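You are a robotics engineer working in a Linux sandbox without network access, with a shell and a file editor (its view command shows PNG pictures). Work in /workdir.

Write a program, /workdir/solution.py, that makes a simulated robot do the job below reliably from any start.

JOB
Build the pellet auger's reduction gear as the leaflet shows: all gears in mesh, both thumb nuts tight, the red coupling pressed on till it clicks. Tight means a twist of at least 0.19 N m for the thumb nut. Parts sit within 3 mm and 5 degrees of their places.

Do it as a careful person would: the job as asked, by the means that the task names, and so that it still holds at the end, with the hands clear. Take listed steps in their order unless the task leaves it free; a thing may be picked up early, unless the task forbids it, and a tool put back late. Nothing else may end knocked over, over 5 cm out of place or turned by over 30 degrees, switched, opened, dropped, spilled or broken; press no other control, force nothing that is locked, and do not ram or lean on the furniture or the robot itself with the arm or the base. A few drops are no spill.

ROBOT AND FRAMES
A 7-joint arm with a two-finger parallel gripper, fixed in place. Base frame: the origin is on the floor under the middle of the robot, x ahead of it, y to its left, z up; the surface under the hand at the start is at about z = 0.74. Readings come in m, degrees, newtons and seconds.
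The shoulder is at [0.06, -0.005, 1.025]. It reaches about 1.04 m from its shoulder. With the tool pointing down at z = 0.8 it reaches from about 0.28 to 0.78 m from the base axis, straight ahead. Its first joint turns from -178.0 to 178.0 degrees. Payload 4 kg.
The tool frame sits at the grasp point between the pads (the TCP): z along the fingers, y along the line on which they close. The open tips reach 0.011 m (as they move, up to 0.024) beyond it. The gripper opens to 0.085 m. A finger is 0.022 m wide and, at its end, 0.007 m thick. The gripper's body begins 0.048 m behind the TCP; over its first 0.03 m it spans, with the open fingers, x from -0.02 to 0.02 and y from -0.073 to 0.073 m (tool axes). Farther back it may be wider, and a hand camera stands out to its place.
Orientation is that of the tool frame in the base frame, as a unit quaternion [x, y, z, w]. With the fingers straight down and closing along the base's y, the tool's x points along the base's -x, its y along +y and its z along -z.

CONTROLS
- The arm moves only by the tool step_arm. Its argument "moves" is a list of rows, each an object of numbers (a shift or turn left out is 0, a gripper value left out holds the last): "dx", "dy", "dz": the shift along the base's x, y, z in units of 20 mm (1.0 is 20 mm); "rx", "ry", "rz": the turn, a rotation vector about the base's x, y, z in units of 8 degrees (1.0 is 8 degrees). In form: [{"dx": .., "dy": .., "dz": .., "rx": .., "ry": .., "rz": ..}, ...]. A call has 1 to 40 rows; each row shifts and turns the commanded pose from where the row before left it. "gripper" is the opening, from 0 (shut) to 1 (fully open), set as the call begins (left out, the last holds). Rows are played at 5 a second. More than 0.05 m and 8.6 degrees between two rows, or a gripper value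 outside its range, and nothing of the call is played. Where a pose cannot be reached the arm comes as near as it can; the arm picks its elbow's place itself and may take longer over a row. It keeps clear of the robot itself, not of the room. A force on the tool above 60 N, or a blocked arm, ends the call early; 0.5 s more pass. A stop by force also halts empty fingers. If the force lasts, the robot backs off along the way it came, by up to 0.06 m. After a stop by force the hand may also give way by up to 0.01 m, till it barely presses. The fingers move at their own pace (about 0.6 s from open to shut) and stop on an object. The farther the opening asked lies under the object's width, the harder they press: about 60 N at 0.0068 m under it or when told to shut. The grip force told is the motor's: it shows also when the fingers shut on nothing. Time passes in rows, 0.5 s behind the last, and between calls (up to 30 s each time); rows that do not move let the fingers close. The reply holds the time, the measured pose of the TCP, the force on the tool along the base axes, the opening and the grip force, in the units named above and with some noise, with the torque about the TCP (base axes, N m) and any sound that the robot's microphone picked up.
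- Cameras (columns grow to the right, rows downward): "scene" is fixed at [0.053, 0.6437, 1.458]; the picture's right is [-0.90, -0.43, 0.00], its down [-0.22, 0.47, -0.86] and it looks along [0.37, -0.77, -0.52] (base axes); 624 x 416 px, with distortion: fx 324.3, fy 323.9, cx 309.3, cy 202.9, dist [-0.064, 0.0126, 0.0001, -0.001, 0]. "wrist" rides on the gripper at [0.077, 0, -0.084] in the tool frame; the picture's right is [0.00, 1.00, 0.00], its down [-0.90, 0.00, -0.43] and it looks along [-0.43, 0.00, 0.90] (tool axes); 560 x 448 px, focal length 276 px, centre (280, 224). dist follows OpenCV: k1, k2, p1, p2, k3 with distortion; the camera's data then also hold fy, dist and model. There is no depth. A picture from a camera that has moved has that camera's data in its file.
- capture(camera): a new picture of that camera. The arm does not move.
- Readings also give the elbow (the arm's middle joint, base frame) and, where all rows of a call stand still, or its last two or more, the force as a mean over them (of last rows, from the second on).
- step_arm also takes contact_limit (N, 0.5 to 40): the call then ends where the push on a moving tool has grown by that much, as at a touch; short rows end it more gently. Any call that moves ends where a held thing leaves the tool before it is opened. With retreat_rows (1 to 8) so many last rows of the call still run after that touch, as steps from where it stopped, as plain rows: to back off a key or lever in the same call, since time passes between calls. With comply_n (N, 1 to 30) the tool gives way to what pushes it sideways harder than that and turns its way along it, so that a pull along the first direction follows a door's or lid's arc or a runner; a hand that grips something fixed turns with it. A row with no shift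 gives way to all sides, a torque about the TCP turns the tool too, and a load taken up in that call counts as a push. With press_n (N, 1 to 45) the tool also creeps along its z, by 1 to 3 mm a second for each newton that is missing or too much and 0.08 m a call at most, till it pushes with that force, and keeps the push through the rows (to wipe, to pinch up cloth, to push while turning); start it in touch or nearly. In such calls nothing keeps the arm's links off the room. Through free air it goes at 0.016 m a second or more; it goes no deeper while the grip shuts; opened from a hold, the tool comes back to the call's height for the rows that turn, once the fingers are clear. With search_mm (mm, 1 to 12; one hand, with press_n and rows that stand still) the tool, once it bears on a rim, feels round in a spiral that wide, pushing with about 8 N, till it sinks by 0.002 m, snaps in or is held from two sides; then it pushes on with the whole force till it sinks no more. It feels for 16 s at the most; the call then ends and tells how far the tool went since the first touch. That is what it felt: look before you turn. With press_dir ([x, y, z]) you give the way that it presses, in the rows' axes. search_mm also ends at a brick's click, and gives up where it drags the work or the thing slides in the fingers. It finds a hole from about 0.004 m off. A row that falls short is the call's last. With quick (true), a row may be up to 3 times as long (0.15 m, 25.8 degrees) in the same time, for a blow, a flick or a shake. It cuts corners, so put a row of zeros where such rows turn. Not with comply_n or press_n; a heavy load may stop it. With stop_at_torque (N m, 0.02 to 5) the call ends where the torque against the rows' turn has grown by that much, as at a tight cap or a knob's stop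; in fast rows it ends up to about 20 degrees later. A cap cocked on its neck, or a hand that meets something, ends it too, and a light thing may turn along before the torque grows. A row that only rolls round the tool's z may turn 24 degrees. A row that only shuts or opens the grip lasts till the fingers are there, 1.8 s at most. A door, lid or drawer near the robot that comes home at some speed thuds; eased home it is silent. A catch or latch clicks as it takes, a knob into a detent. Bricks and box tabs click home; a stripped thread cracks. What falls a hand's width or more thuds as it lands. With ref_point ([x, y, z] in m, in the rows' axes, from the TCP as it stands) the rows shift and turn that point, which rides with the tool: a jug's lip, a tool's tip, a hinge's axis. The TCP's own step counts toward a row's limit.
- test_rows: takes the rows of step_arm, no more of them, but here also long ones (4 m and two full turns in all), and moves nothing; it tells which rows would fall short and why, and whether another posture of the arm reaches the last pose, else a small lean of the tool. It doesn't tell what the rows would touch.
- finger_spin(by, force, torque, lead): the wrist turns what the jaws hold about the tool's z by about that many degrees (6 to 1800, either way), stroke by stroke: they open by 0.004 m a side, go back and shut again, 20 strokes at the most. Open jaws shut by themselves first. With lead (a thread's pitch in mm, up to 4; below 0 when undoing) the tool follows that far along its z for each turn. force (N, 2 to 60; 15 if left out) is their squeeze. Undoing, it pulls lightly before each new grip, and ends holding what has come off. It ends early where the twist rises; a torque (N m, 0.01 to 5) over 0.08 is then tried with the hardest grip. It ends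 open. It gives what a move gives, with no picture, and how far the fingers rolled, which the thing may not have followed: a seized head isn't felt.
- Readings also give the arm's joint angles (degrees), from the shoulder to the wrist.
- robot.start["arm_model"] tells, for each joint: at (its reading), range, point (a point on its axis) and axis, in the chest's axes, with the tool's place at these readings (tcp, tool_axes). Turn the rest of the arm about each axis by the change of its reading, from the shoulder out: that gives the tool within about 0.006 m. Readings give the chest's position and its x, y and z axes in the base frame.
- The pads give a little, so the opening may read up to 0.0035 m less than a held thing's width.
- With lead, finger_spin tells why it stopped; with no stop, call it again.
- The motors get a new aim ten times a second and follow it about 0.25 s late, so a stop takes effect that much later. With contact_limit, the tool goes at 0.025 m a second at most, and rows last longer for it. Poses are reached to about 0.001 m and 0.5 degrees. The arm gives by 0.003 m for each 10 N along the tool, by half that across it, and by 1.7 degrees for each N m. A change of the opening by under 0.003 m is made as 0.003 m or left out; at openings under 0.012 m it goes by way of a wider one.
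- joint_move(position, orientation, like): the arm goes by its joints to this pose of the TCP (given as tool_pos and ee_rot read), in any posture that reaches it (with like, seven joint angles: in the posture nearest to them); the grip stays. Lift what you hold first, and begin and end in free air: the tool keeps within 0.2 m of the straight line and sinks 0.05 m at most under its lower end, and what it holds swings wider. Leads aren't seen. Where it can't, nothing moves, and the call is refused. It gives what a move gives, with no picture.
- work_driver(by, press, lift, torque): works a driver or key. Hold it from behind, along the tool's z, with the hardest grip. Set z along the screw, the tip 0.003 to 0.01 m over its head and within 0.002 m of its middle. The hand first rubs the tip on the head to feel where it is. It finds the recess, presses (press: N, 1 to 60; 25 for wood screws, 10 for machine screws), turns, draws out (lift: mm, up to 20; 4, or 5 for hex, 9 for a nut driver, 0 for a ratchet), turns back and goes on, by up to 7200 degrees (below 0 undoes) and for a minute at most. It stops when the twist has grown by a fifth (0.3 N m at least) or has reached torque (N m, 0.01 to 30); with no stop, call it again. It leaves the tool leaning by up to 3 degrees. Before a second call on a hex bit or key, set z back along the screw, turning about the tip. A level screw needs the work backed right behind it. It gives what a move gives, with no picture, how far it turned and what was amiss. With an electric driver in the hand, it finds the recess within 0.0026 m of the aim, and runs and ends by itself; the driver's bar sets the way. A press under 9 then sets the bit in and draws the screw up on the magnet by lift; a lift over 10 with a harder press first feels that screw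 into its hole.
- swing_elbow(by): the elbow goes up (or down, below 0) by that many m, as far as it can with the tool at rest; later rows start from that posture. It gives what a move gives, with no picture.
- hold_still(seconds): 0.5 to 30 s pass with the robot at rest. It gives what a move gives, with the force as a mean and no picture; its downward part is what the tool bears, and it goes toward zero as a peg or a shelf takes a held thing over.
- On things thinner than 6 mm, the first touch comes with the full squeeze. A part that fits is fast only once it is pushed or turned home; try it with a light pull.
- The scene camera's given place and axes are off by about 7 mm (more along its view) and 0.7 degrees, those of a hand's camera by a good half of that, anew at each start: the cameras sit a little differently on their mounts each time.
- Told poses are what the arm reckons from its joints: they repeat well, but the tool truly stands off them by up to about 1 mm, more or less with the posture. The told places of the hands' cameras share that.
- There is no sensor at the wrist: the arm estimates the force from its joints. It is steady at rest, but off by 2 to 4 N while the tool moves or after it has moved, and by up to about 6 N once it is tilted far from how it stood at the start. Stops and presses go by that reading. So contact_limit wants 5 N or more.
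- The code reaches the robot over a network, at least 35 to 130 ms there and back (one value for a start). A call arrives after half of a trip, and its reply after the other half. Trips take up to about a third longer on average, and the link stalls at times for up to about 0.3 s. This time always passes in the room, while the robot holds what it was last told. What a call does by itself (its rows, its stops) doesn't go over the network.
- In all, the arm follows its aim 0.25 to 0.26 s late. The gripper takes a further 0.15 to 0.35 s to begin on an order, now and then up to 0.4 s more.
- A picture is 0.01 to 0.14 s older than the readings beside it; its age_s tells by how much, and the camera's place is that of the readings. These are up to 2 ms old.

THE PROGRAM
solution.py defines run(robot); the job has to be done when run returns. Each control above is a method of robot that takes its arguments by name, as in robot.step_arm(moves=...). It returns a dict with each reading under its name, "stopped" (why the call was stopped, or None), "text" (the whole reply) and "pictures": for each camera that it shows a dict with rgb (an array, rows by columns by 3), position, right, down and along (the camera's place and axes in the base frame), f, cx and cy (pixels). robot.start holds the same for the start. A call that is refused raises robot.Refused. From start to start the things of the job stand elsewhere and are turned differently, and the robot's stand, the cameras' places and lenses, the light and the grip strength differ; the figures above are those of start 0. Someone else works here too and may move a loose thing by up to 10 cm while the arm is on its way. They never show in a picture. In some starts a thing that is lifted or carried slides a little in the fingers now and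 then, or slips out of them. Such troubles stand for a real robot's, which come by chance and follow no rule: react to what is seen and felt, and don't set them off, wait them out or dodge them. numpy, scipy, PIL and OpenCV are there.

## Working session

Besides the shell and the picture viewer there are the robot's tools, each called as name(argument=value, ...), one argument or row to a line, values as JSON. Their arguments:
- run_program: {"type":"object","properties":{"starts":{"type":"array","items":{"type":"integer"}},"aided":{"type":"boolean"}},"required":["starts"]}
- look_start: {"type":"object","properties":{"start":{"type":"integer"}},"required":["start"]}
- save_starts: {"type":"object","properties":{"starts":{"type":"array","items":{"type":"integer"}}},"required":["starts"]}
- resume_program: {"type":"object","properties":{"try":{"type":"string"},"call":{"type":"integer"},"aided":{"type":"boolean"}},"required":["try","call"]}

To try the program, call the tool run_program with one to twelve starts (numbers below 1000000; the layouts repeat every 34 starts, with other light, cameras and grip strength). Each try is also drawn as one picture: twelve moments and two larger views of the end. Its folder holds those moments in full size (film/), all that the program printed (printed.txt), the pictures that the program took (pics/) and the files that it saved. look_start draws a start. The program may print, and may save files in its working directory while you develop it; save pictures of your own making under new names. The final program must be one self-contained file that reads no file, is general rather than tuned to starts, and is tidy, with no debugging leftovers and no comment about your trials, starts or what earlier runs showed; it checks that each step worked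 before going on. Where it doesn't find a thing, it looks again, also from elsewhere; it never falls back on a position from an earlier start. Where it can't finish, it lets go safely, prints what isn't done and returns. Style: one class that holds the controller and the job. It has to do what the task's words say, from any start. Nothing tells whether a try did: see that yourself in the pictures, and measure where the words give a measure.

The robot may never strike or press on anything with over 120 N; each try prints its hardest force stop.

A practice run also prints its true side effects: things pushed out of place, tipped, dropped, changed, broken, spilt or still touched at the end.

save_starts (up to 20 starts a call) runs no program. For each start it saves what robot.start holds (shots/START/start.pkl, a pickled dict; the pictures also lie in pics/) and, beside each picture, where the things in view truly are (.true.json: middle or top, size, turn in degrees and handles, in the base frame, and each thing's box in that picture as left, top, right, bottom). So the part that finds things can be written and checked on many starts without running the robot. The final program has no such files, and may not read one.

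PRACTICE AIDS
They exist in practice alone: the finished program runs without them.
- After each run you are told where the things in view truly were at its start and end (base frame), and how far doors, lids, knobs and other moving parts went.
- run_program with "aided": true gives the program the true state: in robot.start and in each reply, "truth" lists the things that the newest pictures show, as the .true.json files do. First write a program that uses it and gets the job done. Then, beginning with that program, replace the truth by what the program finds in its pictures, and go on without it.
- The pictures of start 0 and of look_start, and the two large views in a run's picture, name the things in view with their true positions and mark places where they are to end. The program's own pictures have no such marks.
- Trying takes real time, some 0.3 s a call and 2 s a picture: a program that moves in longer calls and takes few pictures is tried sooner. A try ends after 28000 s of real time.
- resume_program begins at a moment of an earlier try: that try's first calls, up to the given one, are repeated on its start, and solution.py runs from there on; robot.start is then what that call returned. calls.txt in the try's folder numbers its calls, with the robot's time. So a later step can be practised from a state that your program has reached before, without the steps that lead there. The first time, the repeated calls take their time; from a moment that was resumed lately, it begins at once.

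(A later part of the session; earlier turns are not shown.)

```bash
cd /workdir && cat src/plan.py
```

```text
# ------------------------------------------------------------------------------------------------
# Planning: where to grip a part, how to bring it to its goal, and the way there
# ------------------------------------------------------------------------------------------------

SHOULDER = np.array([0.06, -0.005, 1.025])
UPPER_ARM, FOREARM, HAND = 0.4208, 0.3143, 0.3095
DOWN = np.diag([1.0, -1.0, -1.0])
# The stretches by which each part can be gripped: from z, to z and width (mm).
GRIPS = {
    'bearing': [(0, 8, 25.6)], 'pin': [(0, 57, 8)], 'short spacer': [(0, 13, 14.8)],
    'long spacer': [(0, 41, 17.6)], 'wheel': [(44, 76, 9.7), (19.5, 44, 13.5), (9, 19.5, 58)],
    'double gear': [(14.5, 25.5, 58), (0, 14.5, 25.6)], 'pinion': [(45, 69.5, 9.7), (31, 45, 25.6)],
    'nut': [(7, 17, 25.4)], 'coupling': [(0, 24, 24.8)], 'plate': [(0, 10, 46)],
}
# The tilts at which a part may be set down. Under 40 degrees it rights itself, a bearing always.
RESTS = {
    'bearing': (0, 15, 30, 45, 60), 'pin': (90,), 'short spacer': (0, 15, 90), 'long spacer': (0, 90),
    'wheel': (0, 50), 'double gear': (0, 15, 45, 80), 'pinion': (0, 90), 'nut': (0, 15, 55, 80),
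    'coupling': (0, 15, 30, 90), 'plate': (0,),
}
SKEWS = sorted(range(-180, 180, 10), key=abs)
ROOM = 0.010


def pose(place, axes):
    return Record(p=np.array(place, float), R=axes)


def raised(tool, by):
    return pose(tool.p + UP * by, tool.R)


def tool_for(goal, held):
    """The tool's pose that brings a part, held so in the tool's frame, to a goal."""
    axes = goal.R @ held.R.T
    return pose(goal.p - axes @ held.p, axes)


def carried(tool, held):
    return thing(held.kind, spread(tool, held.p), tool.R @ held.R)


def pointing(azimuth, tilt):
    """The tool's axes with its camera toward an azimuth, and the fingers tilted that way."""
    return turn('z', azimuth) @ turn('y', -tilt) @ DOWN


def bearing_of(point):
    """How far out a point lies from the arm's first axis, and at which azimuth."""
    away = point - SHOULDER
    return np.hypot(*away[:2]), heading(away)


def posture(tool):
    """The elbow's bend and the wrist's three angles, with the elbow right above the arm."""
    wrist = tool.p - tool.R[:, 2] * HAND - SHOULDER
    reach = np.linalg.norm(wrist)
    bend, dip = np.degrees(np.arccos(np.clip([
        (reach ** 2 - UPPER_ARM ** 2 - FOREARM ** 2) / (2 * UPPER_ARM * FOREARM),
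        (reach ** 2 - UPPER_ARM ** 2 + FOREARM ** 2) / (2 * FOREARM * reach)], -1, 1)))
    axes = (turn('z', heading(wrist)) @ turn('y', angle(wrist, UP) + dip)).T @ tool.R
    swivel = (heading(axes[:, 2]) + 90) % 180 - 90
    axes = turn('z', -swivel) @ axes
    pitch = heading(axes[[2, 0], 2])
    return bend, -swivel, pitch, -heading(turn('y', -pitch) @ -axes[:, 0])


def strain(tool):
    """How awkward a pose is for the arm; infinite if it is out of reach."""
    bend, swivel, pitch, roll = np.abs(posture(tool))
    if not 19 < bend < 143 or pitch > 110 or roll > 150 or angle(tool.R[:, 2], -UP) > 76:
        return np.inf
    return (max(0, 35 - bend) / 25 + max(0, bend - 135) / 16 + max(0, pitch - 95) / 20
            + (roll / 150) ** 2 / 2 + swivel / 90 * max(0.2, 2 - pitch / 20) + angle(tool.R[:, 2], -UP) / 80)


@lru_cache(None)
def hand_points(opening):
    """Points on the hand at an opening (mm); all but the fingers get a margin."""
    boxes = hand_boxes(opening * MM)
    return np.vstack([box_skin(box[:3], box[3:], 0.007) for box in boxes[:-3]]
                     + [box_skin(box[:3] - 0.005, box[3:] + 0.005, 0.012) for box in boxes[-3:]])


def hand_clash(ground, tool, width):
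    """How far the hand would have to rise to open and shut round a part of that width."""
    opening = width + ROOM
    sunk = pose(spread(tool, UP * max(0, finger_reach(width) - finger_reach(opening))), tool.R)
    return clash(ground, spread(sunk, hand_points(round(opening / MM)))) + 0.001


def hold_cost(held, low, high):
    """How poor a hold on the stretch from low to high is; infinite if it is none."""
    reach = finger_reach(held.width)
    if held.kind == 'plate':
        overlap = high - (reach - held.p[2]) / held.R[2, 2] / MM if abs(held.R[2, 2]) > 0.9 else 0
        return abs(held.p[0]) / 0.04 + 2 * (1 - overlap / high) if overlap > 4 else np.inf
    x, _, z = (spread(held, np.linspace(low, high, 30)[:, None] * UP * MM) - UP * reach).T / MM
    overlap = (np.clip(-z / 3, 0, 1) * np.clip((11 - abs(x)) / 2, 0, 1) * (z > -36)).mean() * (high - low)
    x, y, z = spread(held, skin(held.kind)[::3]).T
    pinched = (abs(x) < 0.0125) & (z < reach + 0.001) & (abs(y) > held.width / 2 + 0.001)
    if overlap < 2.5 or pinched.any() or z.min() < -0.03:
        return np.inf
    return 2 * max(0, 1 - overlap / min(high - low - 2, 20))


def grasps(part, skew, grounds):
    """The ways to grip a part with the fingers skew degrees off its axis: cost, tool and hold."""
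    close, wide = grounds
    frame = part.R if part.kind == 'plate' else axes_along(part.R[:, 2])
    turns = product((0, 180), (0, -8, 8, -16, 16)) if part.kind == 'plate' else product(range(0, 360, 15), [0])
    for around, roll in turns:
        seat = frame @ turn('z', around)
        axes = seat @ turn('x', roll) @ pointing(0, skew)
        effort = strain(pose(middle(part) - axes[:, 2] * 0.022, axes)) + abs(roll) / 12
        if effort == np.inf or abs(axes[2, 1]) > 0.45:
            continue
        for rank, (low, high, width) in enumerate(GRIPS[part.kind]):
            tips = [(8 * np.sin(np.radians(skew)), z) for z in np.arange(low + 1, high + 4, 2 + (high - low) // 12)]
            for x, z in tips if part.kind != 'plate' else product((0, -12, 12, -25, 25), (2, 4)):
                tool = pose(part.p + seat @ [x, 0, z] * MM - axes[:, 2] * finger_reach(width * MM), axes)
                lift = max(0, hand_clash(close, tool, width * MM))
                if lift > 0.012:
                    continue
                tool = raised(tool, lift)
                held = Record(kind=part.kind, p=(part.p - tool.p) @ axes * [1, 0, 1], R=pointing(0, skew).T,
                              width=width * MM)
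                cost = effort + 0.3 * rank + hold_cost(held, low, high)
                if cost < np.inf:
                    lever = np.hypot(*(bulk(part) - spread(tool, UP * 0.015))[:2])
                    yield cost + 5 * lever + 0.6 * (hand_clash(wide, tool, held.width) > 0.001), tool, held


def plan_carry(part, goals, pick_grounds, put_grounds, most_skew, fall):
    """The best grip on a part and the goal to bring it to with that grip, or None.

    Goals are poses of the part, with a cost. It may be let go up to fall above its goal.
    """
    ways = [part]
    if part.kind in REVERSIBLE:
        ways.append(thing(part.kind, local(part, 0, 0, height(part.kind) / MM), part.R @ DOWN))
    best = Record(cost=np.inf)
    for skew in [skew for skew in SKEWS if abs(skew) <= most_skew]:
        base_cost, releases, options = abs(skew) / 40, {}, None
        if base_cost >= best.cost:
            break
        for cost, tool, held in sorted((g for way in ways for g in grasps(way, skew, pick_grounds)), key=FIRST):
            if options is None:
                options = sorted(((goal.cost + strain(tool_for(goal, held)), goal) for goal in goals), key=FIRST)
            if not options or base_cost + cost + options[0][0] >= best.cost:
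                break
            key = (*np.round(held.p / MM), held.width)
            if key not in releases:
                releases[key] = best_release(held, options, put_grounds, fall)
            extra, goal, lift = releases[key]
            if base_cost + cost + extra < best.cost:
                best = Record(cost=base_cost + cost + extra, tool=tool, held=held, goal=goal, lift=lift)
    return best if best.cost < np.inf else None


def best_release(held, options, grounds, fall):
    """The cost, the goal and the height over it at which the hand has room to let a part go."""
    best = (np.inf, None, 0)
    for cost, goal in options:
        if cost >= best[0]:
            break
        tool = tool_for(goal, held)
        lift = max(0, hand_clash(grounds[0], tool, held.width) - 0.001)
        if lift <= fall:
            tight = hand_clash(grounds[1], raised(tool, lift), held.width) > 0.003
            best = min(best, (cost + lift / fall + 0.4 * tight, goal, lift), key=FIRST)
    return best


def rest_goals(part, ground, inside):
    """Poses in which a part could be set down on a free spot, inside a region."""
    step = cv2.morphologyEx(ground.floor, cv2.MORPH_GRADIENT, np.ones((3, 3))) > 0.002
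    free = inside & ~step & (ground.top < ground.floor + 0.002)
    room = cv2.distanceTransform(free.astype('u1'), cv2.DIST_L2, 5) * ground.step
    places = ground.corner + np.indices(room.shape).T * ground.step
    worth = (np.minimum(room, 0.07) - 0.1 * abs(np.linalg.norm(places - SHOULDER[:2], axis=2) - 0.5)
             - 0.04 * np.linalg.norm(places - part.p[:2], axis=2))
    worth[room < half_size(part.kind)[1] + 0.008] = -9
    tilt_now, goals = angle(part.R[:, 2], UP), []
    for _ in range(30 if part.kind == 'plate' else 4):
        _, best, _, (u, v) = cv2.minMaxLoc(worth)
        if best == -9:
            break
        cv2.circle(worth, (u, v), 10 if part.kind == 'plate' else 30, -9, -1)
        for around, tilt in product(range(0, 360, 15), {s * t for t in RESTS[part.kind] for s in (-1, 1)}):
            goal = thing(part.kind, [0, 0, 0], turn('z', around) @ turn('y', tilt))
            goal.p += np.r_[places[v, u], 0] - bulk(goal)
            points = spread(goal, skin(part.kind)[::7])
            lift = ground.floor[v, u] - points[:, 2].min()
            if inside[cell(ground, points)].all() and clash(ground, points) < lift + 0.001:
                stays_tilted = abs(tilt) > 40 and part.kind != 'bearing'
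                outward = goal.R[:2, 2] @ unit(places[v, u] - SHOULDER[:2])
                goal.p[2] += lift
                goal.cost = (abs(tilt) / 30 - 20 * best
                             + stays_tilted * (2 + outward + 2 * (abs(tilt) > tilt_now - 20)))
                goals.append(goal)
    return goals


def arc_form(tool, twist):
    """A pose as distance, azimuth, height, lean (two angles) and the roll nearest to twist."""
    out, azimuth = bearing_of(tool.p)
    axes = turn('z', -azimuth) @ tool.R
    lean = Rotation.align_vectors(axes[:, 2], -UP)[0]
    roll = (heading(lean.inv().apply(axes[:, 0])) - twist + 180) % 360 - 180 + twist
    return np.array([out, azimuth, tool.p[2], *lean.as_rotvec(degrees=True)[:2], roll])


def route(start, twist, goal, points, ground):
    """Poses from start to goal: up, round the arm's first axis clear of the ground, and down.

    twist is how far the wrist is wound at the start; points are what moves with the tool.
    """
    _, swivel, _, roll = posture(goal)
    a, b = arc_form(start, twist), arc_form(goal, swivel + roll)
    sweep = np.radians(abs(b[1] - a[1])) * 0.6
    count = int(max(np.linalg.norm(goal.p - start.p) / 0.03, sweep / 0.03,
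                    (abs(b[1] + b[5] - a[1] - a[5]) + np.linalg.norm((b - a)[3:5])) / 7.5)) + 1
    poses = []
    for share in np.linspace(0, 1, count + 1):
        out, azimuth, z, lean_x, lean_y, roll = a + (b - a) * share
        out = min(out, max(0.6, a[0] - sweep * share, b[0] - sweep * (1 - share)))
        axes = Rotation.from_rotvec([lean_x, lean_y, 0], degrees=True).as_matrix() @ pointing(roll, 0)
        poses.append(pose(SHOULDER * [1, 1, 0] + turn('z', azimuth) @ [out, 0, z], turn('z', azimuth) @ axes))
    levels = [tool.p[2] + max(0, clash(ground, spread(tool, points)) + 0.012) for tool in poses]
    levels = ndimage.maximum_filter1d(levels, 3)
    levels = np.minimum(np.maximum.accumulate(levels), np.maximum.accumulate(levels[::-1])[::-1])
    return [raised(tool, level - tool.p[2]) for tool, level in zip(poses, levels)] + [goal]
```

```bash
cd /workdir && sed -n 1,330p src/job.py
```

```text
# ------------------------------------------------------------------------------------------------
# The job
# ------------------------------------------------------------------------------------------------

def step(kind, x, seat, mouth, skew, fall, shaft=0, tight=False):
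    """A step of the leaflet; lengths are in mm, in the frame of the base.

    The part goes in at x. Its underside first meets something at the height mouth and ends at
    seat. It may be held up to skew degrees off its axis and let go up to fall above its seat.
    shaft is the width of what stands out of it then; tight tells that it has to be pressed on.
    """
    return Record(kind=kind, x=x, seat=seat, mouth=mouth, skew=skew, fall=fall, shaft=shaft, tight=tight)


STEPS = [
    step('pin', -19.2, 6, 16, 70, 1),
    step('pin', 19.2, 6, 16, 70, 1),
    step('bearing', -57.5, 11, 16, 0, 2.5),
    step('bearing', 57.5, 11, 16, 0, 2.5),
    step('short spacer', 19.2, 16, 63, 70, 38, shaft=8),
    step('wheel', -57.5, 10.5, 19, 70, 1),
    step('double gear', -19.2, 16, 63, 30, 1, shaft=8),
    step('short spacer', -19.2, 43, 63, 70, 12, shaft=8),
    step('double gear', 19.2, 29, 63, 30, 1, shaft=8),
    step('long spacer', -111, 16, 79, 70, 45, shaft=8),
    step('long spacer', 111, 16, 79, 70, 45, shaft=8),
    step('pinion', 57.5, 11.5, 19, 70, 1),
    step('plate', 0, 57, 79, 20, 1),
    step('bearing', -57.5, 62, 87, 0, 6, shaft=9.7, tight=True),
    step('bearing', 57.5, 62, 81.5, 0, 6, shaft=9.7, tight=True),
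    step('nut', -111, 67, 79, 0, 1),
    step('nut', 111, 67, 79, 0, 1),
    step('coupling', -57.5, 71, 87, 0, 1, tight=True),
]
ATTEMPTS = 10
NUT_TORQUE = 0.26
HARDEST_PUSH = 52
FULL_OPENING = 0.085
CAMERA = np.array([0.077, 0, -0.085])
WORK_MIDDLE, WORK_HALF = (0.4, 0.15), 0.85
# The rings of a survey: the camera's distance, height and tilt, and its azimuths about the base.
RINGS = ((0.42, 1.06, 20, range(-60, 61, 30)), (0.60, 1.06, 20, range(60, -61, -20)),
         (0.72, 1.13, 30, range(-55, 56, 22)))


class Setback(Exception):
    """An attempt has gone wrong; the message says what was seen or felt."""


class GearJob:
    """The controller of the arm, what is known of the table, and the job."""

    def __init__(self, robot):
        self.robot = robot
        self.mount = np.zeros(6)
        self.tone = self.base = self.leaflet = self.floor_plan = None
        self.fixtures, self.loose, self.phantoms = [], [], []
        self.done = 0
        self.held = None
        self.clicked = False
        self.note(robot.start)
        self.aim = self.tool

    # The arm ------------------------------------------------------------------------------------

    def note(self, reply):
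        self.tool = pose(reply['tool_pos'], Rotation.from_quat(reply['ee_rot']).as_matrix())
        self.opening, self.joints = reply['gripper_width'], reply['joint angles']
        self.force = np.array(reply.get('mean force', reply['ft_force']))
        self.stopped = reply['stopped'] or ''
        self.clicked |= 'click' in reply['text']

    def call(self, name, **arguments):
        """Runs a control, and checks that a held part is still held as it was."""
        try:
            self.note(getattr(self.robot, name)(**arguments))
        except self.robot.Refused as refusal:
            raise Setback(f'{name} was refused: {refusal}') from refusal
        self.aim = self.tool
        if self.held and ('left the tool' in self.stopped or self.opening < self.held.width - 0.004):
            raise Setback(f'the {self.held.kind} slipped from the fingers')

    def follow(self, poses, stride=0.04, still=0, **options):
        """Moves the tool in straight lines through poses; a stop ends it."""
        rows, last = [], self.aim
        for goal in poses:
            shift = goal.p - last.p
            spin = Rotation.from_matrix(goal.R @ last.R.T).as_rotvec(degrees=True)
            count = int(max(np.linalg.norm(shift) / stride, np.linalg.norm(spin) / 8.4)) + 1
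            values = (np.r_[shift / 0.02, spin / 8] / count).tolist()
            rows += [dict(zip(('dx', 'dy', 'dz', 'rx', 'ry', 'rz'), values))] * count
            last = goal
        rows += [{'dz': 0}] * still
        for first in range(0, len(rows), 40):
            self.call('step_arm', moves=rows[first:first + 40], **options)
            if self.stopped:
                return
        if self.is_at(last, 0.0012, 1):
            self.aim = pose(0.7 * last.p + 0.3 * self.tool.p, self.tool.R)

    def is_at(self, goal, shift, degrees):
        return (np.linalg.norm(goal.p - self.tool.p) < shift
                and np.degrees(Rotation.from_matrix(goal.R @ self.tool.R.T).magnitude()) < degrees)

    def grip(self, opening):
        self.follow([], still=1, gripper=min(1, opening / FULL_OPENING))

    def rise(self, by, **options):
        self.follow([raised(self.aim, by)], **{'stride': 0.015, **options})

    def touch(self, goal, stride=0.0025, limit=6):
        """Moves gently toward a goal; tells whether something was touched."""
        self.follow([goal], stride, contact_limit=limit)
        return bool(self.stopped)

    def travel(self, goal, opening=None, exact=True):
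        """Goes to a pose over everything that is known; if not exact, as near above it as is clear."""
        options = {} if opening is None else {'gripper': min(1, opening / FULL_OPENING)}
        points = hand_points(round(max(self.opening, opening or 0) / MM))
        if self.held:
            points = np.vstack([points, spread(self.held, skin(self.held.kind)[::7])])
        ground = self.ground(0.016)
        if not exact:
            goal = raised(goal, max(0, clash(ground, spread(goal, points)) + 0.012))
        poses = route(self.aim, self.joints[4] + self.joints[6], goal, points, ground)
        self.follow(poses, 0.033 if self.held else 0.045, still=2, **options)
        for _ in range(2):
            if exact and not self.stopped and self.is_at(goal, 0.03, 15) and not self.is_at(goal, 0.002, 1.5):
                self.follow([goal], 0.015, still=2)
        if self.stopped:
            raise Setback(f'the arm was stopped on its way: {self.stopped}')
        if exact and not self.is_at(goal, 0.004, 3):
            raise Setback('the arm fell short of a pose')

    def unwind(self, azimuth):
        """Brings the arm, high over the table, into its plain posture."""
        self.rise(max(0, 1.0 - self.tool.p[2]), stride=0.04)
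        self.call('joint_move', position=(SHOULDER + turn('z', azimuth) @ [0.45, 0, 0]).tolist(),
                  orientation=Rotation.from_matrix(pointing(azimuth, 0)).as_quat().tolist(),
                  like=[-azimuth, 15, 0, 95, 0, 70, 0])

    def push(self, home, most):
        """Presses straight down till the tool is at the height home and stalls, or the force is most.

        The arm gives way sideways under the load; each short stroke takes that back.
        """
        line, rest, sent = self.tool.p, self.force, np.zeros(3)
        trail = [(self.tool.p[2], 0)]
        while trail[-1][1] < most and len(trail) < 40:
            load = self.force - rest
            side = line - self.tool.p + 0.00015 * np.sign(load) * np.maximum(abs(load) - 3, 0)
            stroke = np.r_[np.clip(0.8 * side[:2], -0.002, 0.002),
                           -np.clip(0.0003 * (most + 1 - trail[-1][1]), 0.0005, 0.0025)]
            sent += stroke
            self.call('step_arm', moves=[dict(zip(('dx', 'dy', 'dz'), (stroke / 0.02).tolist())), {'dz': 0}])
            z, force = self.tool.p[2], self.force[2] - rest[2]
            stalled = any(force > earlier + 12 and level < z + 0.0006 for level, earlier in trail)
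            trail.append((z, force))
            if self.stopped or z < home - 0.004 or (z < home + 0.0015 and stalled):
                break
        level = self.tool.p[2]
        if not self.stopped:
            self.aim = pose(line + sent, self.tool.R)
            self.follow([pose([*line[:2], level + 0.0005], self.tool.R)], 0.004, still=1)
        return level

    # What is known ------------------------------------------------------------------------------

    def slot(self, task, z=None):
        """A step's part on the base: in its seat, or at height z above it."""
        return thing(task.kind, local(self.base, task.x, 0, task.seat if z is None else z), self.base.R)

    def assembly(self):
        return [self.base] + [self.slot(task) for task in STEPS[:self.done]] if self.base else []

    def known(self, but=None):
        return self.assembly() + self.fixtures + [part for part in self.loose if part is not but]

    def ground(self, margin, but=None):
        if self.floor_plan is None:
            self.floor_plan = patch(WORK_MIDDLE, WORK_HALF, 0.002, self.leaflet)
        return relief(self.floor_plan, self.known(but), margin)

    def missing(self):
        kinds = [task.kind for task in STEPS[self.done:]]
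        for part in self.loose:
            kinds.remove(part.kind)
        return kinds

    def forget(self, parts):
        self.loose = [part for part in self.loose if not any(part is other for other in parts)]

    # Looking ------------------------------------------------------------------------------------

    def look(self):
        picture = self.robot.capture(camera='wrist')['pictures']['wrist']
        return make_view(picture, self.tool, self.opening, self.mount)

    def look_from(self, tools):
        """Views from poses of the tool, with the hand open."""
        views = []
        for tool in tools:
            self.travel(tool, FULL_OPENING, exact=False)
            views.append(self.look())
        if self.tone is None:
            self.tone = np.median([np.median(tones(view.rgb[:250:4, ::4]), (0, 1)) for view in views], 0)
        for view in views:
            read_view(view, self.tone)
        return views

    def look_round(self, rings, azimuth):
        return self.look_from(
            pose(SHOULDER * [1, 1, 0] + turn('z', azimuth + a) @ ([out, 0, z] - pointing(0, tilt) @ CAMERA),
                 pointing(azimuth + a, tilt)) for out, z, tilt, azimuths in rings for a in azimuths)

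    def look_at(self, point, away=0.115, sides=((0, -0.06), (0, 0.06))):
        """Views of a point from some way off, shifted out and sideways."""
        out, azimuth = bearing_of(point)
        axes = pointing(azimuth, np.clip((out - 0.55) * 110, 0, 35))
        centre = point - axes[:, 2] * away + turn('z', azimuth) @ [max(-0.02, 0.24 - out), 0, 0]
        tools = [pose(centre + turn('z', azimuth) @ [ahead, side, 0], axes) for ahead, side in sides]
        if np.linalg.norm(tools[0].p - self.tool.p) > np.linalg.norm(tools[-1].p - self.tool.p):
            tools.reverse()
        return self.look_from(tools)

    def explain(self, views):
        for view in views:
            paint(view, [sheet_of(self.leaflet)] * bool(self.leaflet) + self.known())

    def find_base(self, views, area):
        """Finds the base afresh, with whatever is already built on it."""
        for view in views:
            paint(view, [sheet_of(self.leaflet)] * bool(self.leaflet))
        for base in find_slabs('base', views, area):
            near = nearest_views(views, base.p, 8)
            if near and refine(base, near, FLAT, reaches=(12, 8, 6, 4, 3, 2, 1.5, 1)).match > 0.2:
                if face_label(base, near):
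                    self.base = base
                    return True
        return False

    def check_base(self, views, others=()):
        """Corrects the base's place by new views; False if it isn't where it was."""
        base = thing('base', self.base.p, self.base.R)
        refine(base, views, FLAT * [0.3, 0.3, 1, 1, 1, 0.3], self.assembly()[1:] + list(others),
               reaches=(6, 4, 3, 2, 1.5, 1))
        if base.match > 0.3:
            self.base = base
        return base.match > 0.3

    def find_plate(self, views, area):
        self.explain(views)
        for rough in find_slabs('plate', views, area, floors=(TABLE, TABLE + height('board'))):
            plate = fit_plate(rough, nearest_views(views, rough.p, 5), self.known())
            if plate.match > 0.3:
                self.loose.append(plate)

    def find_missing(self, views, area, hints=()):
        if 'plate' in self.missing():
            self.find_plate(views, area)
        self.explain(views)
        wanted = [kind for kind in self.missing() if kind != 'plate']
        self.loose += find_parts(wanted, views, area, self.known(), hints)

    def survey(self, shift=0):
        """Looks over the whole table and finds everything on it anew."""
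        whole = patch(WORK_MIDDLE, WORK_HALF, 0.005, self.leaflet)
        first, views = self.base is None, []
        if first:
            views = self.look_round([(0.55, 1.1, 15, (-10, 20, 50))], shift)
            if not self.find_base(views, whole):
                raise Setback('the base is not in sight')
        views += self.look_round(RINGS, bearing_of(self.base.p)[1] + shift)
        self.leaflet, self.floor_plan = find_leaflet(views, whole) or self.leaflet, None
        whole = patch(WORK_MIDDLE, WORK_HALF, 0.005, self.leaflet)
        if first:
            self.calibrate(views)
        elif not self.check_base(nearest_views(views, self.base.p, 6)):
            self.find_base(views, whole)
        hints, self.fixtures, self.loose = [part for part in self.loose if part.kind != 'plate'], [], []
        self.explain(views)
        for board in find_slabs('board', views, whole, 2):
            refine(board, nearest_views(views, board.p, 8), FLAT, reaches=(8, 6, 4, 3, 2, 1.5, 1))
            self.fixtures += [board] + find_fixtures(board, views)
        for holder in self.fixtures:
            if holder.kind == 'pin holder' and 'pin' in self.missing():
                self.loose += find_pin(holder, views)
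        area = patch(WORK_MIDDLE, WORK_HALF, 0.003, self.leaflet)
        area.free &= hull(area, self.known(), self.leaflet, 0.3 if shift else 0.13)
        for place in self.phantoms:
            row, column = cell(area, place)
            area.free[row - 4:row + 5, column - 4:column + 5] = False
        self.find_missing(views, area, hints)

    def calibrate(self, views):
        """Finds how the camera sits on the hand, from views of the base from all sides."""
        out, azimuth = bearing_of(self.base.p)
        over = SHOULDER * [1, 1, 0] + turn('z', azimuth) @ [min(out - 0.04, 0.62), 0, 0.905]
        views += self.look_from(pose(over, pointing(azimuth + roll, tilt))
                                for roll, tilt in ((100, 0), (50, 20), (-50, -15), (-100, 0)))
        refine(self.base, nearest_views(views, self.base.p, 10), FLAT,
               reaches=(12, 8, 6, 4, 3, 2, 1.5, 1, 1), mount=self.mount)
        for view in views:
            place_view(view, self.mount)

    def inspect(self, part):
        """Looks closely at a part and its neighbours; gives the part as it lies now, or None."""
        centre = middle(part)
        if part.kind == 'plate':
            views = self.look_at(centre, 0.17, ((0, -0.1), (0.05, 0), (0, 0.1)))
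            near = [other for other in self.loose if np.linalg.norm(middle(other) - centre) < 0.15]
        else:
            views = self.look_at(centre)
            near = [other for other in self.loose if np.linalg.norm(middle(other) - centre) < 0.06
                    and other.kind != 'plate']
        self.forget(near)
        for holder in self.fixtures:
            if holder.kind == 'pin holder' and any(
                    other.kind == 'pin' and np.linalg.norm(other.p - holder.p) < 0.006 for other in near):
                self.loose += find_pin(holder, views)
        self.find_missing(views, patch(centre, 0.2 if part.kind == 'plate' else 0.13, 0.002, self.leaflet),
                          [other for other in near if other.kind != 'plate'])
        again = [other for other in self.loose if other.kind == part.kind
                 and np.linalg.norm(middle(other) - centre) < 0.03]
        if not again:
            self.phantoms.append(centre)
        return min(again, key=lambda other: np.linalg.norm(middle(other) - centre), default=None)
```

```bash
cd /workdir && sed -n 330,650p src/job.py; cat src/trace.py
```

```text
    def search_near(self, point):
        """Looks from higher up at everything round a point."""
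        point = np.r_[point[:2], TABLE + 0.02]
        views = self.look_at(point, 0.2, ((-0.05, -0.12), (0.06, -0.04), (-0.05, 0.04), (0.06, 0.12)))
        area = patch(point, 0.26, 0.003, self.leaflet)
        if np.linalg.norm(self.base.p - point) < 0.2 and not self.check_base(views):
            self.find_base(views, area)
        self.find_missing(views, area)

    def search(self, kind):
        """Surveys the table from other places till a part shows; it may be under the plate."""
        for shift in (10, -8, 4):
            self.survey(shift)
            if any(part.kind == kind for part in self.loose):
                return
            self.phantoms = []
            for plate in [part for part in self.loose if part.kind == 'plate']:
                self.uncover(plate)
                if any(part.kind == kind for part in self.loose):
                    return
        raise Setback(f'no {kind} is in sight')

    def choose(self, kind):
        """A part of a kind, looked at closely; one that lies on the base or the plate comes first."""
        for _ in range(6):
            if not any(part.kind == kind for part in self.loose):
                self.search(kind)
            slabs = [self.base] + [part for part in self.loose if part.kind == 'plate']
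            part = min((part for part in self.loose if part.kind == kind), key=lambda part: (
                not any(lies_on(part, slab) for slab in slabs), np.linalg.norm(part.p - self.base.p)))
            seen = self.inspect(part)
            if seen:
                return seen
            if kind in self.missing():
                self.search_near(part.p)
        raise Setback(f'no {kind} is where it seemed to be')

    # Picking up and setting down ----------------------------------------------------------------

    def plan(self, part, goals, skew, fall):
        others = self.ground(0.002, but=part), self.ground(0.006, but=part)
        return plan_carry(part, goals, (self.ground(0.002), others[1]), others, skew, fall)

    def pick(self, part, plan):
        """Takes a part with the planned grip, after a last look from just above it."""
        top = spread(part, skin(part.kind))[:, 2].max()
        hover = max(0.03, top + 0.012 - spread(plan.tool, UP * 0.024)[2])
        self.travel(raised(plan.tool, hover), plan.held.width + ROOM)
        others = [other for other in self.known(but=part) if np.linalg.norm(other.p - part.p) < 0.2]
        seen = refine(thing(part.kind, part.p, part.R), [self.look()], [0.001, 0.001] + [1e-4] * 4, others,
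                      reaches=(3, 2, 1.5, 1))
        shift = middle(seen) - middle(part)
        if seen.match < 0.2 or np.linalg.norm(shift) > 0.004:
            raise Setback(f'the {part.kind} is no longer where it was')
        grasp = pose(plan.tool.p + shift, plan.tool.R)
        self.follow([raised(grasp, hover - 0.004)])
        if self.touch(grasp, 0.005, 8) and self.tool.p[2] > grasp.p[2] + 0.0015:
            raise Setback(f'the hand met something on its way to the {part.kind}')
        self.follow([grasp], still=1)
        lift = self.tool.p[2] - grasp.p[2]
        self.grip(0)
        if abs(self.opening - plan.held.width) > 0.003:
            raise Setback(f'the fingers did not close on the {part.kind}')
        self.forget([part])
        self.held = Record(**{**vars(plan.held), 'p': plan.held.p - grasp.R[2] * lift})
        self.rise(0.02, stride=0.005)
        self.rise(0.025, still=1)
        self.held = fit_held(self.held, self.look(), self.tool)

    def let_go(self):
        """Opens the fingers where they are and takes them straight up."""
        width, self.held = self.opening, None
        self.grip(width + 0.008)

    def set_down(self, goal):
        """Sets the held part down by touch; gives it as it should then lie."""
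        self.travel(raised(tool_for(goal, self.held), 0.025))
        self.held = fit_held(self.held, self.look(), self.tool)
        tool = tool_for(goal, self.held)
        self.follow([raised(tool, 0.008)], 0.01)
        self.touch(raised(tool, -0.008), 0.002, 5)
        part = carried(self.tool, self.held)
        self.let_go()
        self.rise(0.02, stride=0.006)
        self.loose.append(part)
        return part

    def set_aside(self, part, avoid=()):
        """Moves a part to a free spot, as nearly upright as one carry can make it."""
        ground = relief(self.floor_plan, self.known(but=part) + list(avoid), 0.004)
        goals = rest_goals(part, ground, hull(ground, self.known(but=part)[:1] + self.fixtures, self.leaflet, 0))
        plan = self.plan(part, goals, 180, 0.003)
        if plan:
            self.pick(part, plan)
            return self.set_down(plan.goal)
        return None

    def clear(self, parts):
        """Moves parts out of the way; tells whether there were any."""
        for part in parts:
            part = self.inspect(part) if any(part is other for other in self.loose) else None
            if part:
                self.set_aside(part, avoid=[part])
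        return bool(parts)

    def uncover(self, plate):
        """Moves the plate off what it may hide, and looks there."""
        self.clear([part for part in self.loose if lies_on(part, plate)])
        self.clear([part for part in self.loose if part.kind == 'plate'])
        self.search_near(plate.p)

    def fetch(self, task):
        """Takes a part for a step, with a grip by which it can be fitted; gives the plan."""
        part = self.choose(task.kind)
        for _ in range(5):
            slabs = [self.base] + [part] * (task.kind == 'plate')
            if self.clear([other for other in self.loose if other is not part
                           and any(lies_on(other, slab) for slab in slabs)]):
                part = self.choose(task.kind)
                continue
            turns = range(0, 360, 180 if task.kind == 'plate' else 15)
            goals = [Record(p=self.slot(task).p, R=self.base.R @ turn('z', spin), spin=spin, cost=0)
                     for spin in turns]
            plan = self.plan(part, goals, task.skew, task.fall * MM)
            if plan:
                self.pick(part, plan)
                return plan
            moved = self.set_aside(part)
            if not moved:
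                self.clear(sorted((other for other in self.loose if other is not part),
                                  key=lambda other: np.linalg.norm(middle(other) - middle(part)))[:1])
            part = (moved and self.inspect(moved)) or self.choose(task.kind)
        raise Setback(f'the {task.kind} cannot be gripped in a way that fits')

    # Fitting ------------------------------------------------------------------------------------

    def over_slot(self, task, plan, z):
        """The tool's pose with the held part's underside at height z over a step's place."""
        return tool_for(pose(self.slot(task, z).p, self.base.R @ turn('z', plan.goal.spin)), self.held)

    def level(self):
        """The height (mm) of the held part's underside in the base's frame."""
        return (spread(self.tool, self.held.p)[2] - self.base.p[2]) / MM

    def line_up(self, task, plan):
        """Brings the held part just over its place, correcting both by what the camera sees."""
        top = max(task.mouth, 87 if task.kind == 'plate' else 24 if task.kind == 'pinion' else 0)
        self.travel(self.over_slot(task, plan, top + 22))
        for z in (top + 7, top + 3):
            view = self.look()
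            self.held = fit_held(self.held, view, self.tool)
            if not self.check_base([view], [carried(self.tool, self.held)]):
                raise Setback('the base is no longer where it was')
            self.follow([self.over_slot(task, plan, z)], 0.008, still=2)

    def feel(self, **options):
        """Presses the held part down lightly, and lets the arm feel for the way in."""
        self.call('step_arm', moves=[{'dz': 0}] * 8, press_n=9, press_dir=[0, 0, -1], **options)

    def wiggle(self, degrees):
        """Turns the held gear about its own axis, so that its teeth can find their gaps."""
        part = carried(self.aim, self.held)
        self.follow([tool_for(pose(part.p + UP * 0.001, turn('z', degrees) @ part.R), self.held)])

    def lower(self, task, plan):
        """Lowers the held part into its place; tells whether it is far enough in to go on."""
        enough = task.seat + plan.lift / MM + 1.5
        if task.tight or task.kind == 'nut':
            enough = task.mouth - 2
        for remedy in range(6):
            self.touch(raised(self.aim, (task.seat + plan.lift / MM - 1.5 - self.level()) * MM))
            if self.level() < enough:
                return True
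            at_mouth = self.level() > task.mouth - 2.5 and (task.kind != 'pinion' or self.level() < 21.5)
            if at_mouth and remedy > 2:
                return False
            if at_mouth and (task.kind != 'plate' or remedy == 1):
                self.feel(search_mm=4)
            elif task.kind in RIMS and remedy != 3:
                self.wiggle((9, -18, 14)[remedy % 3])
            else:
                self.feel(comply_n=2)
            if self.level() < enough and self.force[2] > 4:
                return True
        return self.level() < task.mouth - 5

    def press_home(self, task, z):
        """Presses a part, now at height z, down with the finger tips; gives its height after."""
        opening = task.shaft * MM + 0.003 if task.shaft else 0
        tips = height(task.kind) + finger_reach(opening)
        axes = min((self.base.R @ pointing(spin, 0) for spin in (0, 180)),
                   key=lambda axes: -np.trace(axes @ self.tool.R.T))
        if angle(self.tool.R[:, 2], -UP) < 2:
            axes = pointing(heading(self.tool.R[:, 0]), 0)
        above = pose(self.slot(task, z + 5).p + UP * tips, axes)
        self.follow([pose([*self.aim.p[:2], max(self.aim.p[2], above.p[2])], self.aim.R)], 0.01)
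        self.grip(opening)
        if self.is_at(above, 0.006, 3):
            self.follow([above], still=1)
        else:
            self.travel(above)
        home = self.slot(task).p[2] + tips
        self.touch(pose([*above.p[:2], home - 0.002], axes))
        return task.seat + (self.push(home, HARDEST_PUSH if task.tight else 30) - home) / MM

    def tighten(self, task):
        """Spins the nut that the hand holds on its stud down till it is tight."""
        lift = self.tool.p[2] - self.level() * MM
        self.held = None
        for _ in range(6):
            self.call('finger_spin', by=1800, force=15, torque=NUT_TORQUE, lead=1.25)
            if 'twist' in self.stopped:
                return (self.tool.p[2] - lift) / MM
        raise Setback('the nut does not come tight')

    def seen_height(self, task):
        """The height at which the camera finds a step's part over its place, or None."""
        self.travel(raised(self.aim, 0.05), max(0.05, self.opening), exact=False)
        views = [self.look()]
        for again in (False, True):
            if again:
                views = self.look_at(middle(self.slot(task)), 0.12)
            self.check_base(views, [self.slot(task)])
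            part = find_on_axis(self.slot(task), task.mouth + 2 - task.seat, views, self.assembly())
            z = (part.p - self.base.p)[2] / MM
            if part.match > 0.35 and (again or z < task.seat + 1.8):
                return z
        return None

    def fit_part(self, task):
        """One attempt at a step: fetches the part, puts it in its place and checks that it sits."""
        plan = self.fetch(task)
        for _ in range(3):
            self.line_up(task, plan)
            if self.lower(task, plan):
                break
            self.rise((task.mouth + 10 - self.level()) * MM, stride=0.005)
        else:
            raise Setback(f'the {task.kind} does not go in')
        if task.kind == 'nut':
            self.tighten(task)
        else:
            self.clicked = False
            if task.tight:
                self.push(self.over_slot(task, plan, task.seat + plan.lift / MM).p[2], 25)
            z = self.level()
            self.let_go()
            if task.tight or task.kind == 'bearing':
                self.press_home(task, z)
        self.confirm(task)

    def confirm(self, task):
        """Checks that a step's part sits in its place; one that stands high is pressed home."""
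        for _ in range(2):
            z = self.seen_height(task)
            if z is None:
                raise Setback(f'the {task.kind} is not seen in its place')
            if z < task.seat + 1.8:
                return
            if task.kind != 'nut':
                self.press_home(task, z)
        raise Setback(f'the {task.kind} stands too high')

    def recover(self):
        """Frees the hand after a setback, and looks for what may have fallen or been moved."""
        place = self.tool.p + self.tool.R[:, 2] * 0.02
        held, self.held = self.held, None
        if held:
            self.follow([], still=3)
        if held and self.opening > 0.004:
            self.held = Record(**{**vars(held), 'width': self.opening})
            self.rise(0.03, stride=0.006)
            part, ground = carried(self.tool, held), self.ground(0.004)
            goals = rest_goals(part, ground, hull(ground, [self.base] + self.fixtures, self.leaflet, 0))
            self.set_down(min(goals, key=lambda goal: goal.cost + strain(tool_for(goal, held))))
        else:
            self.grip(self.opening + 0.008)
            self.rise(0.04)
        if abs(self.joints[2]) > 60 or abs(self.joints[4]) > 120:
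            self.unwind(bearing_of(place)[1])
        if self.base:
            self.search_near(place)

    def run(self):
        setbacks = 0
        while self.done < len(STEPS) and setbacks < ATTEMPTS:
            try:
                if setbacks:
                    self.recover()
                if not self.fixtures:
                    self.unwind(0)
                    self.survey(-15 * setbacks)
                self.fit_part(STEPS[self.done])
                self.done, setbacks = self.done + 1, 0
            except Setback as setback:
                print(f'Step {self.done + 1}: {setback}.')
                setbacks += 1
        self.finish()

    def finish(self):
        """Leaves the hand empty and clear of the work, and says how far the job has come."""
        try:
            if self.held:
                self.touch(raised(self.aim, -0.15), 0.005)
                self.let_go()
            self.rise(0.08)
        except Setback as setback:
            print(f'While clearing the hand: {setback}.')
        left = [task.kind for task in STEPS[self.done:]]
        print(f'Not fitted: {", ".join(left)}.' if left else 'The reduction gear is built.')


def run(robot):
    GearJob(robot).run()


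# ---- DEV TRACE (not part of the final program) ----
import pickle as _pk, time as _tm, traceback as _tb, resource as _rs
_T = open('trace.txt', 'w'); _V = open('views.pkl', 'wb'); _S = Record(t=0, n=0, depth=0, calls=0, job=None, truth=None)
np.set_printoptions(precision=4, suppress=True, linewidth=200)
def _f(x):
    if isinstance(x, Record):
        if hasattr(x, 'seat'): return f'<{x.kind} {x.x} {x.seat}>'
        if hasattr(x, 'rgb'): return f'v{x.n}'
        if hasattr(x, 'tool'): return f'<plan c{x.cost:.2f} skew{angle(x.held.R[:,2],-UP):.0f} tilt{angle(x.tool.R[:,2],-UP):.0f} held{np.round(x.held.p*1e3,1)} w{x.held.width*1e3:.0f} lift{x.lift*1e3:.1f} q{np.round(posture(x.tool))} goal{x.goal.p} gt{angle(x.goal.R[:,2],UP):.0f} q{np.round(posture(tool_for(x.goal,x.held)))}>'
        if hasattr(x, 'width'): return f'<held {x.kind} {np.round(x.p*1e3,1)} a{heading(-x.R[[2,0],2]):.1f} m{getattr(x,"match",0):.2f}>'
        if hasattr(x, 'kind'): return f'<{x.kind} {x.p} t{angle(x.R[:,2],UP):.0f}' + (f' y{heading(x.R[:,0]):.1f}' if x.kind in SLABS else '') + ''.join(f' {k[0]}{getattr(x,k):.2f}' for k in ('match', 'quality') if hasattr(x, k)) + '>'
        if hasattr(x, 'p'): return f'<{x.p} y{heading(x.R[:,0]):.0f} t{angle(x.R[:,2],-UP):.0f}>'
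        return '<rec>'
    if isinstance(x, (list, tuple)): return '[' + ','.join(map(_f, x[:24])) + ']'
    if isinstance(x, (float, np.floating)): return f'{x:.4g}'
    return str(x)[:200]
def _w(s): _T.write(f'{_S.t:6.1f} ' + ' ' * _S.depth + s + '\n'); _T.flush()
def _state(j): return dict(base=j.base, loose=list(j.loose), fixtures=j.fixtures, leaflet=j.leaflet, done=j.done, held=j.held, mount=j.mount.copy(), tone=j.tone)
def _wrap(name, owner, show=(), quiet=False):
    f = getattr(owner, name) if owner else globals()[name]
    def g(*a, **k):
        c = _tm.process_time(); args = ' '.join(_f(a[i]) for i in show if i < len(a))
        if not quiet: _w(f'{name} {args}'); _S.depth += 1
        try: r = f(*a, **k)
        except Setback as e:
            if not getattr(e, 'seen', 0): _w(f'!! {e}'); e.seen = 1
            raise
        finally: _S.depth -= not quiet
        c = _tm.process_time() - c
        if quiet or r is not None: _w(f'{name}{" "+args if quiet else ""} -> {_f(r)}' + (f' cpu{c:.1f}' if c > 1 else '') + (f' {_f(_S.job.base)}' if 'base' in name else ''))
        if name in ('survey', 'search_near'): _w(f'loose {_f(_S.job.loose)} missing {_S.job.missing()} mount {_S.job.mount} cpu{c:.1f}')
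        return r
    setattr(owner, name, g) if owner else globals().__setitem__(name, g)
for _n, _s in dict(survey=(1,), inspect=(1,), search_near=(1,), search=(1,), pick=(1,), set_down=(1,), set_aside=(1,), line_up=(), lower=(), press_home=(2,), tighten=(), seen_height=(), fit_part=(1,), recover=(), push=(1, 2), unwind=(), uncover=()).items(): _wrap(_n, GearJob, _s)
for _n, _s in dict(plan=(), check_base=(1,), find_base=()).items(): _wrap(_n, GearJob, _s, True)
for _n, _s in dict(find_parts=(0,), fit_held=(1,), find_on_axis=(2,), find_pin=(), fit_plate=()).items(): _wrap(_n, None, _s, True)
_look = GearJob.look
def _look2(j):
    v = _look(j); v.n = _S.n; _S.n += 1
    _pk.dump(dict(n=v.n, t=_S.t, picture=_S.pic, tool=j.tool, opening=j.opening, state=_state(j), truth=_S.truth), _V); _V.flush()
    _w(f'look v{v.n}'); return v
GearJob.look = _look2
_follow = GearJob.follow
def _follow2(j, poses, *a, **k):
    _S.goal = poses[-1] if len(poses) else None
    try: return _follow(j, poses, *a, **k)
    finally: _S.goal = None
GearJob.follow = _follow2; _S.goal = None
class _Proxy:
    def __init__(s, r): s.r = r; s.start = r.start; s.Refused = r.Refused
    def __getattr__(s, name):
        def g(**k):
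            r = getattr(s.r, name)(**k); _S.calls += 1; _S.truth = r.get('truth', _S.truth)
            if name == 'capture': _S.pic = r['pictures']['wrist']; return r
            _S.t = r['time']; p = np.array(r['tool_pos'])
            ex = [l for l in r['text'].split('\n') if not l.startswith(('time', 'tool_pos', 'ee_rot', 'ft_force', 'torque', 'gripper_w', 'finger_f', 'joint ang', 'elbow', 'chest', 'joints allow', 'taken', 'mean force'))]
            o = {a: (len(b) if a == 'moves' else round(b, 2) if isinstance(b, float) else b) for a, b in k.items() if a not in ('position', 'orientation', 'like', 'press_dir')}
            e = ''
            if _S.goal: e = f' e{np.round((p-_S.goal.p)*1e3,1)} {np.degrees(Rotation.from_matrix(Rotation.from_quat(r["ee_rot"]).as_matrix()@_S.goal.R.T).magnitude()):.1f}'
            h = _S.job and _S.job.held and _S.job.base
            if h: e += ' L%.1f' % ((p + Rotation.from_quat(r['ee_rot']).as_matrix() @ _S.job.held.p - _S.job.base.p)[2] * 1e3)
            _w(f'.{_S.calls} {name[:5]} {str(o)[1:-1].replace(chr(39),"")} p{p}{e} F{np.round(r.get("mean force", r["ft_force"]),1)} w{r["gripper_width"]} q{np.round(r["joint angles"]).astype(int)} {" | ".join(ex)[:230]}')
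            return r
        return g
def run(robot):
    _S.job = j = GearJob(_Proxy(robot)); t = _tm.time()
    if DEV_STEPS: STEPS[:] = STEPS[:DEV_STEPS]
    try: j.run()
    except Exception: _w(_tb.format_exc()); print(_tb.format_exc()[-400:])
    print('sim %.0f real %.0f cpu %.0f MB %.0f' % (_S.t, _tm.time() - t, _tm.process_time(), _rs.getrusage(0).ru_maxrss / 1e3))
```

```bash
cd /workdir && cat src/fit.py
```

```text
# ------------------------------------------------------------------------------------------------
# Pictures, and the fit of a shape's edges to them
# ------------------------------------------------------------------------------------------------

ROWS = 380
EDGE = 0.035
MOUNT_SLACK = np.array([0.004] * 3 + [0.008] * 3)
FLAT = np.array([0.01, 0.01, 1e-5, 1e-5, 1e-5, 0.1])
FREE = np.array([0.004, 0.004, 0.004, 0.2, 0.2, 0.1])


def make_view(picture, tool, opening, mount):
    """A wrist picture, taken with the tool at that pose, made ready for measuring."""
    left, _, right = np.linalg.svd(np.c_[picture['right'], picture['down'], picture['along']])
    view = Record(rgb=picture['rgb'][:ROWS], f=picture['f'], cx=picture['cx'], cy=picture['cy'],
                  told=(np.array(picture['position'], float), left @ right))
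    place_view(view, mount)
    view.image = np.sqrt(view.rgb.astype('f4') / 255 + 0.02)
    v, u = np.mgrid[ROWS - 140:ROWS:2, 0:view.rgb.shape[1]:2] + 0.5
    rays, eye = rays_at(view, u.ravel(), v.ravel()) @ tool.R, (view.eye - tool.p) @ tool.R
    depth = np.min([enter_box((box[3:] - box[:3]) / 2, eye - (box[3:] + box[:3]) / 2, rays)[0]
                    for box in hand_boxes(opening)[:-3]], axis=0)
    depth = cv2.erode(np.minimum(depth, 9).reshape(u.shape).astype('f4'), np.ones((3, 3)))
    view.hand = np.zeros(view.rgb.shape[:2], 'f2')
    view.hand[2:, 2:-2] = 9
    view.hand[-140:-2, 2:-2] = depth.repeat(2, 0).repeat(2, 1)[:-2, 2:-2]
    view.hand[-2:] = 0
    return view


def place_view(view, mount):
    """Corrects the told place of the camera by how it sits on its mount: a shift, then a turn."""
    eye, axes = view.told
    view.eye = eye + axes @ mount[:3]
    view.axes = axes @ Rotation.from_rotvec(mount[3:]).as_matrix()


def rays_at(view, u, v):
    return np.c_[(u - view.cx) / view.f, (v - view.cy) / view.f, np.ones(np.size(u))] @ view.axes.T


def project(view, points):
    """Pixel columns and rows of points, and their depth."""
    x, y, z = np.moveaxis((points - view.eye) @ view.axes, -1, 0)
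    z = np.maximum(z, 1e-3)
    return view.cx + view.f * x / z, view.cy + view.f * y / z, z


def pixel(view, u, v):
    """The flat index of the nearest pixel; what lies outside falls on the picture's border."""
    rows, columns = view.hand.shape
    return (np.clip(v + 0.5, 0, rows - 1).astype(int) * columns
            + np.clip(u + 0.5, 0, columns - 1).astype(int))


def in_sight(view, points):
    u, v, z = project(view, points)
    return view.hand.flat[pixel(view, u, v)] > z


def sample(image, u, v):
    return cv2.remap(image, np.atleast_2d(u).astype('f4'), np.atleast_2d(v).astype('f4'),
                     cv2.INTER_LINEAR, borderMode=cv2.BORDER_REPLICATE)


def edge_offsets(view, item, others, reach):
    """How far the picture's edges lie from a thing's, looked for within reach pixels.

    Gives the edge points, the pixels that each gains across its edge per m of shift, the
    offsets and how distinct each edge is (0 to 1).
    """
    eye = (view.eye - item.p) @ item.R
    step = float(np.clip(round(2.2 * np.linalg.norm(eye) / view.f / MM * 2) / 2, 1, 4))
    rows = outline(item.kind, eye, step)
    points, along = item.p + rows[:, :3] @ item.R.T, rows[:, 3:] @ item.R.T
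    seen = in_sight(view, points) & ~hidden(points, view.eye, others)
    points, along = points[seen], along[seen]
    u, v, z = project(view, points)
    if not len(points):
        return points, points, u, u
    right, down, ahead = view.axes.T
    du = (view.f * right - (u - view.cx)[:, None] * ahead) / z[:, None]
    dv = (view.f * down - (v - view.cy)[:, None] * ahead) / z[:, None]
    nu, nv = unit(np.c_[-(dv * along).sum(1), (du * along).sum(1)]).T[:, :, None]
    s = np.arange(-np.ceil(reach) - 1, np.ceil(reach) + 1.1, 0.5)
    strip = sum(sample(view.image, u[:, None] + nu * s + side * nv, v[:, None] + nv * s - side * nu)
                for side in (-0.7, 0.7)) / 2
    slope = np.linalg.norm(strip[:, 2:] - strip[:, :-2], axis=2)
    s, inner = s[2:-2], slope[:, 1:-1]
    sharp = ((inner >= slope[:, :-2]) & (inner > slope[:, 2:])) / (1 + EDGE ** 2 / (inner ** 2 + 1e-9))
    best = (sharp * inner ** 0.3 * np.exp(-(s / reach) ** 2)).argmax(1)
    k = np.arange(len(best))
    a, b, c = slope[k, best], slope[k, best + 1], slope[k, best + 2]
    offset = s[best] + np.clip(0.25 * (a - c) / np.minimum(a - 2 * b + c, -1e-6), -0.3, 0.3)
    return points, nu * du + nv * dv, offset, sharp[k, best]


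def set_teeth(item, views):
    """Spins a gear about its axis so that its teeth lie where the pictures show them."""
    radius, *faces = RIMS[item.kind]
    count, root, _ = TEETH[radius]
    wave = 0
    for view in views:
        z = faces[int((view.eye - item.p) @ item.R[:, 2] > faces[0] * MM)]
        ring = circle(radius, z, 0.7)[:, :3] * MM
        rings = [item.p + (ring * [r / radius, r / radius, 1]) @ item.R.T for r in (radius, root - 1.2)]
        tooth, face = (sample(view.image, *project(view, points)[:2])[0] for points in rings)
        gap = np.linalg.norm(tooth - face, axis=1)
        wave -= (in_sight(view, rings[0]) * (gap - gap.mean())
                 * np.exp(1j * count * np.arctan2(ring[:, 1], ring[:, 0]))).sum()
    item.R = item.R @ turn('z', np.degrees(np.angle(wave)) / count)


def refine(item, views, slack, others=(), reaches=(4, 3, 2, 1.5, 1), frame=np.eye(3), mount=None):
    """Moves a thing till its edges lie on the pictures' edges.

    slack is how far it may be off: three shifts (m) and three turns (rad) along frame's axes.
    If the camera's mount is given, that is fitted too. Sets match, the share of edges found.
    """
    count = 6 if mount is None else 12
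    stiffness = np.diag(1 / np.r_[slack, MOUNT_SLACK][:count] ** 2)
    moved = np.zeros(count) if mount is None else np.r_[np.zeros(6), mount]
    for reach in reaches:
        if item.kind in RIMS:
            set_teeth(item, views)
        pivot = middle(item)
        pieces = pieces_of(item)
        rows, offsets, weights = [], [], []
        for view, piece in product(views, pieces):
            blockers = [other for other in [*pieces[2:], *others] if other is not piece]
            points, gain, offset, weight = edge_offsets(view, piece, blockers, reach)
            rows.append(np.c_[gain @ frame, np.cross(points - pivot, gain) @ frame, -gain @ view.axes,
                              -np.cross(points - view.eye, gain) @ view.axes][:, :count])
            offsets.append(offset)
            weights.append(weight)
        rows, offsets, weights = np.vstack(rows), np.hstack(offsets), np.hstack(weights)
        step, scale = np.zeros(count), max(0.5, reach / 2.5)
        for _ in range(4):
            w = weights / (1 + ((offsets - rows @ step) / scale) ** 2) / (2 * scale) ** 2
            normal = rows.T @ (rows * w[:, None]) + stiffness
            step = np.linalg.solve(normal, rows.T @ (w * offsets) - stiffness @ moved)
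        moved += step
        spin = Rotation.from_rotvec(frame @ step[3:6]).as_matrix()
        item.p, item.R = pivot + frame @ step[:3] + spin @ (item.p - pivot), spin @ item.R
        if mount is not None:
            mount[:] = moved[6:]
            for view in views:
                place_view(view, mount)
    near = np.exp(-((offsets - rows @ step) / 0.8) ** 2)
    item.match = float((weights * near).sum() / (len(weights) + 10))
    item.spread = np.sqrt(np.diag(np.linalg.inv(normal)))
    return item


def fit_held(held, view, tool):
    """A held part's pose in the tool's frame, as a picture shows it; it may have slid or swung."""
    view = Record(**{**vars(view), 'eye': (view.eye - tool.p) @ tool.R, 'axes': tool.R.T @ view.axes})
    pads, tries = UP * (finger_reach(held.width) - 0.006), []
    starts = [(x, z, None) for x in (-6, -3, 0, 3, 6) for z in (-4, 0, 4, 8)]
    for x, z, swing in starts + [(0, 0, swing) for swing in (-24, -12, -5, 0, 5, 12, 24)]:
        spin = turn('y', swing or 0)
        item = thing(held.kind, pads + spin @ (held.p - pads) + np.array([x, 0, z]) * MM, spin @ held.R)
        refine(item, [view], [0.002, 0.0004, 0.001, 0.003, 0.003 if swing is None else 0.1, 0.003],
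               reaches=(3, 2, 1.5, 1))
        moved = np.linalg.norm(middle(item) - middle(held)) / MM
        tries.append((item.match - 0.012 * moved - (0 if swing is None else 0.06), item))
    item = max(tries, key=FIRST)[1]
    upright = Rotation.align_vectors(item.R[:, 2], held.R[:, 2])[0].as_matrix() @ held.R
    return Record(kind=held.kind, p=item.p, R=upright, width=held.width, match=item.match)
```

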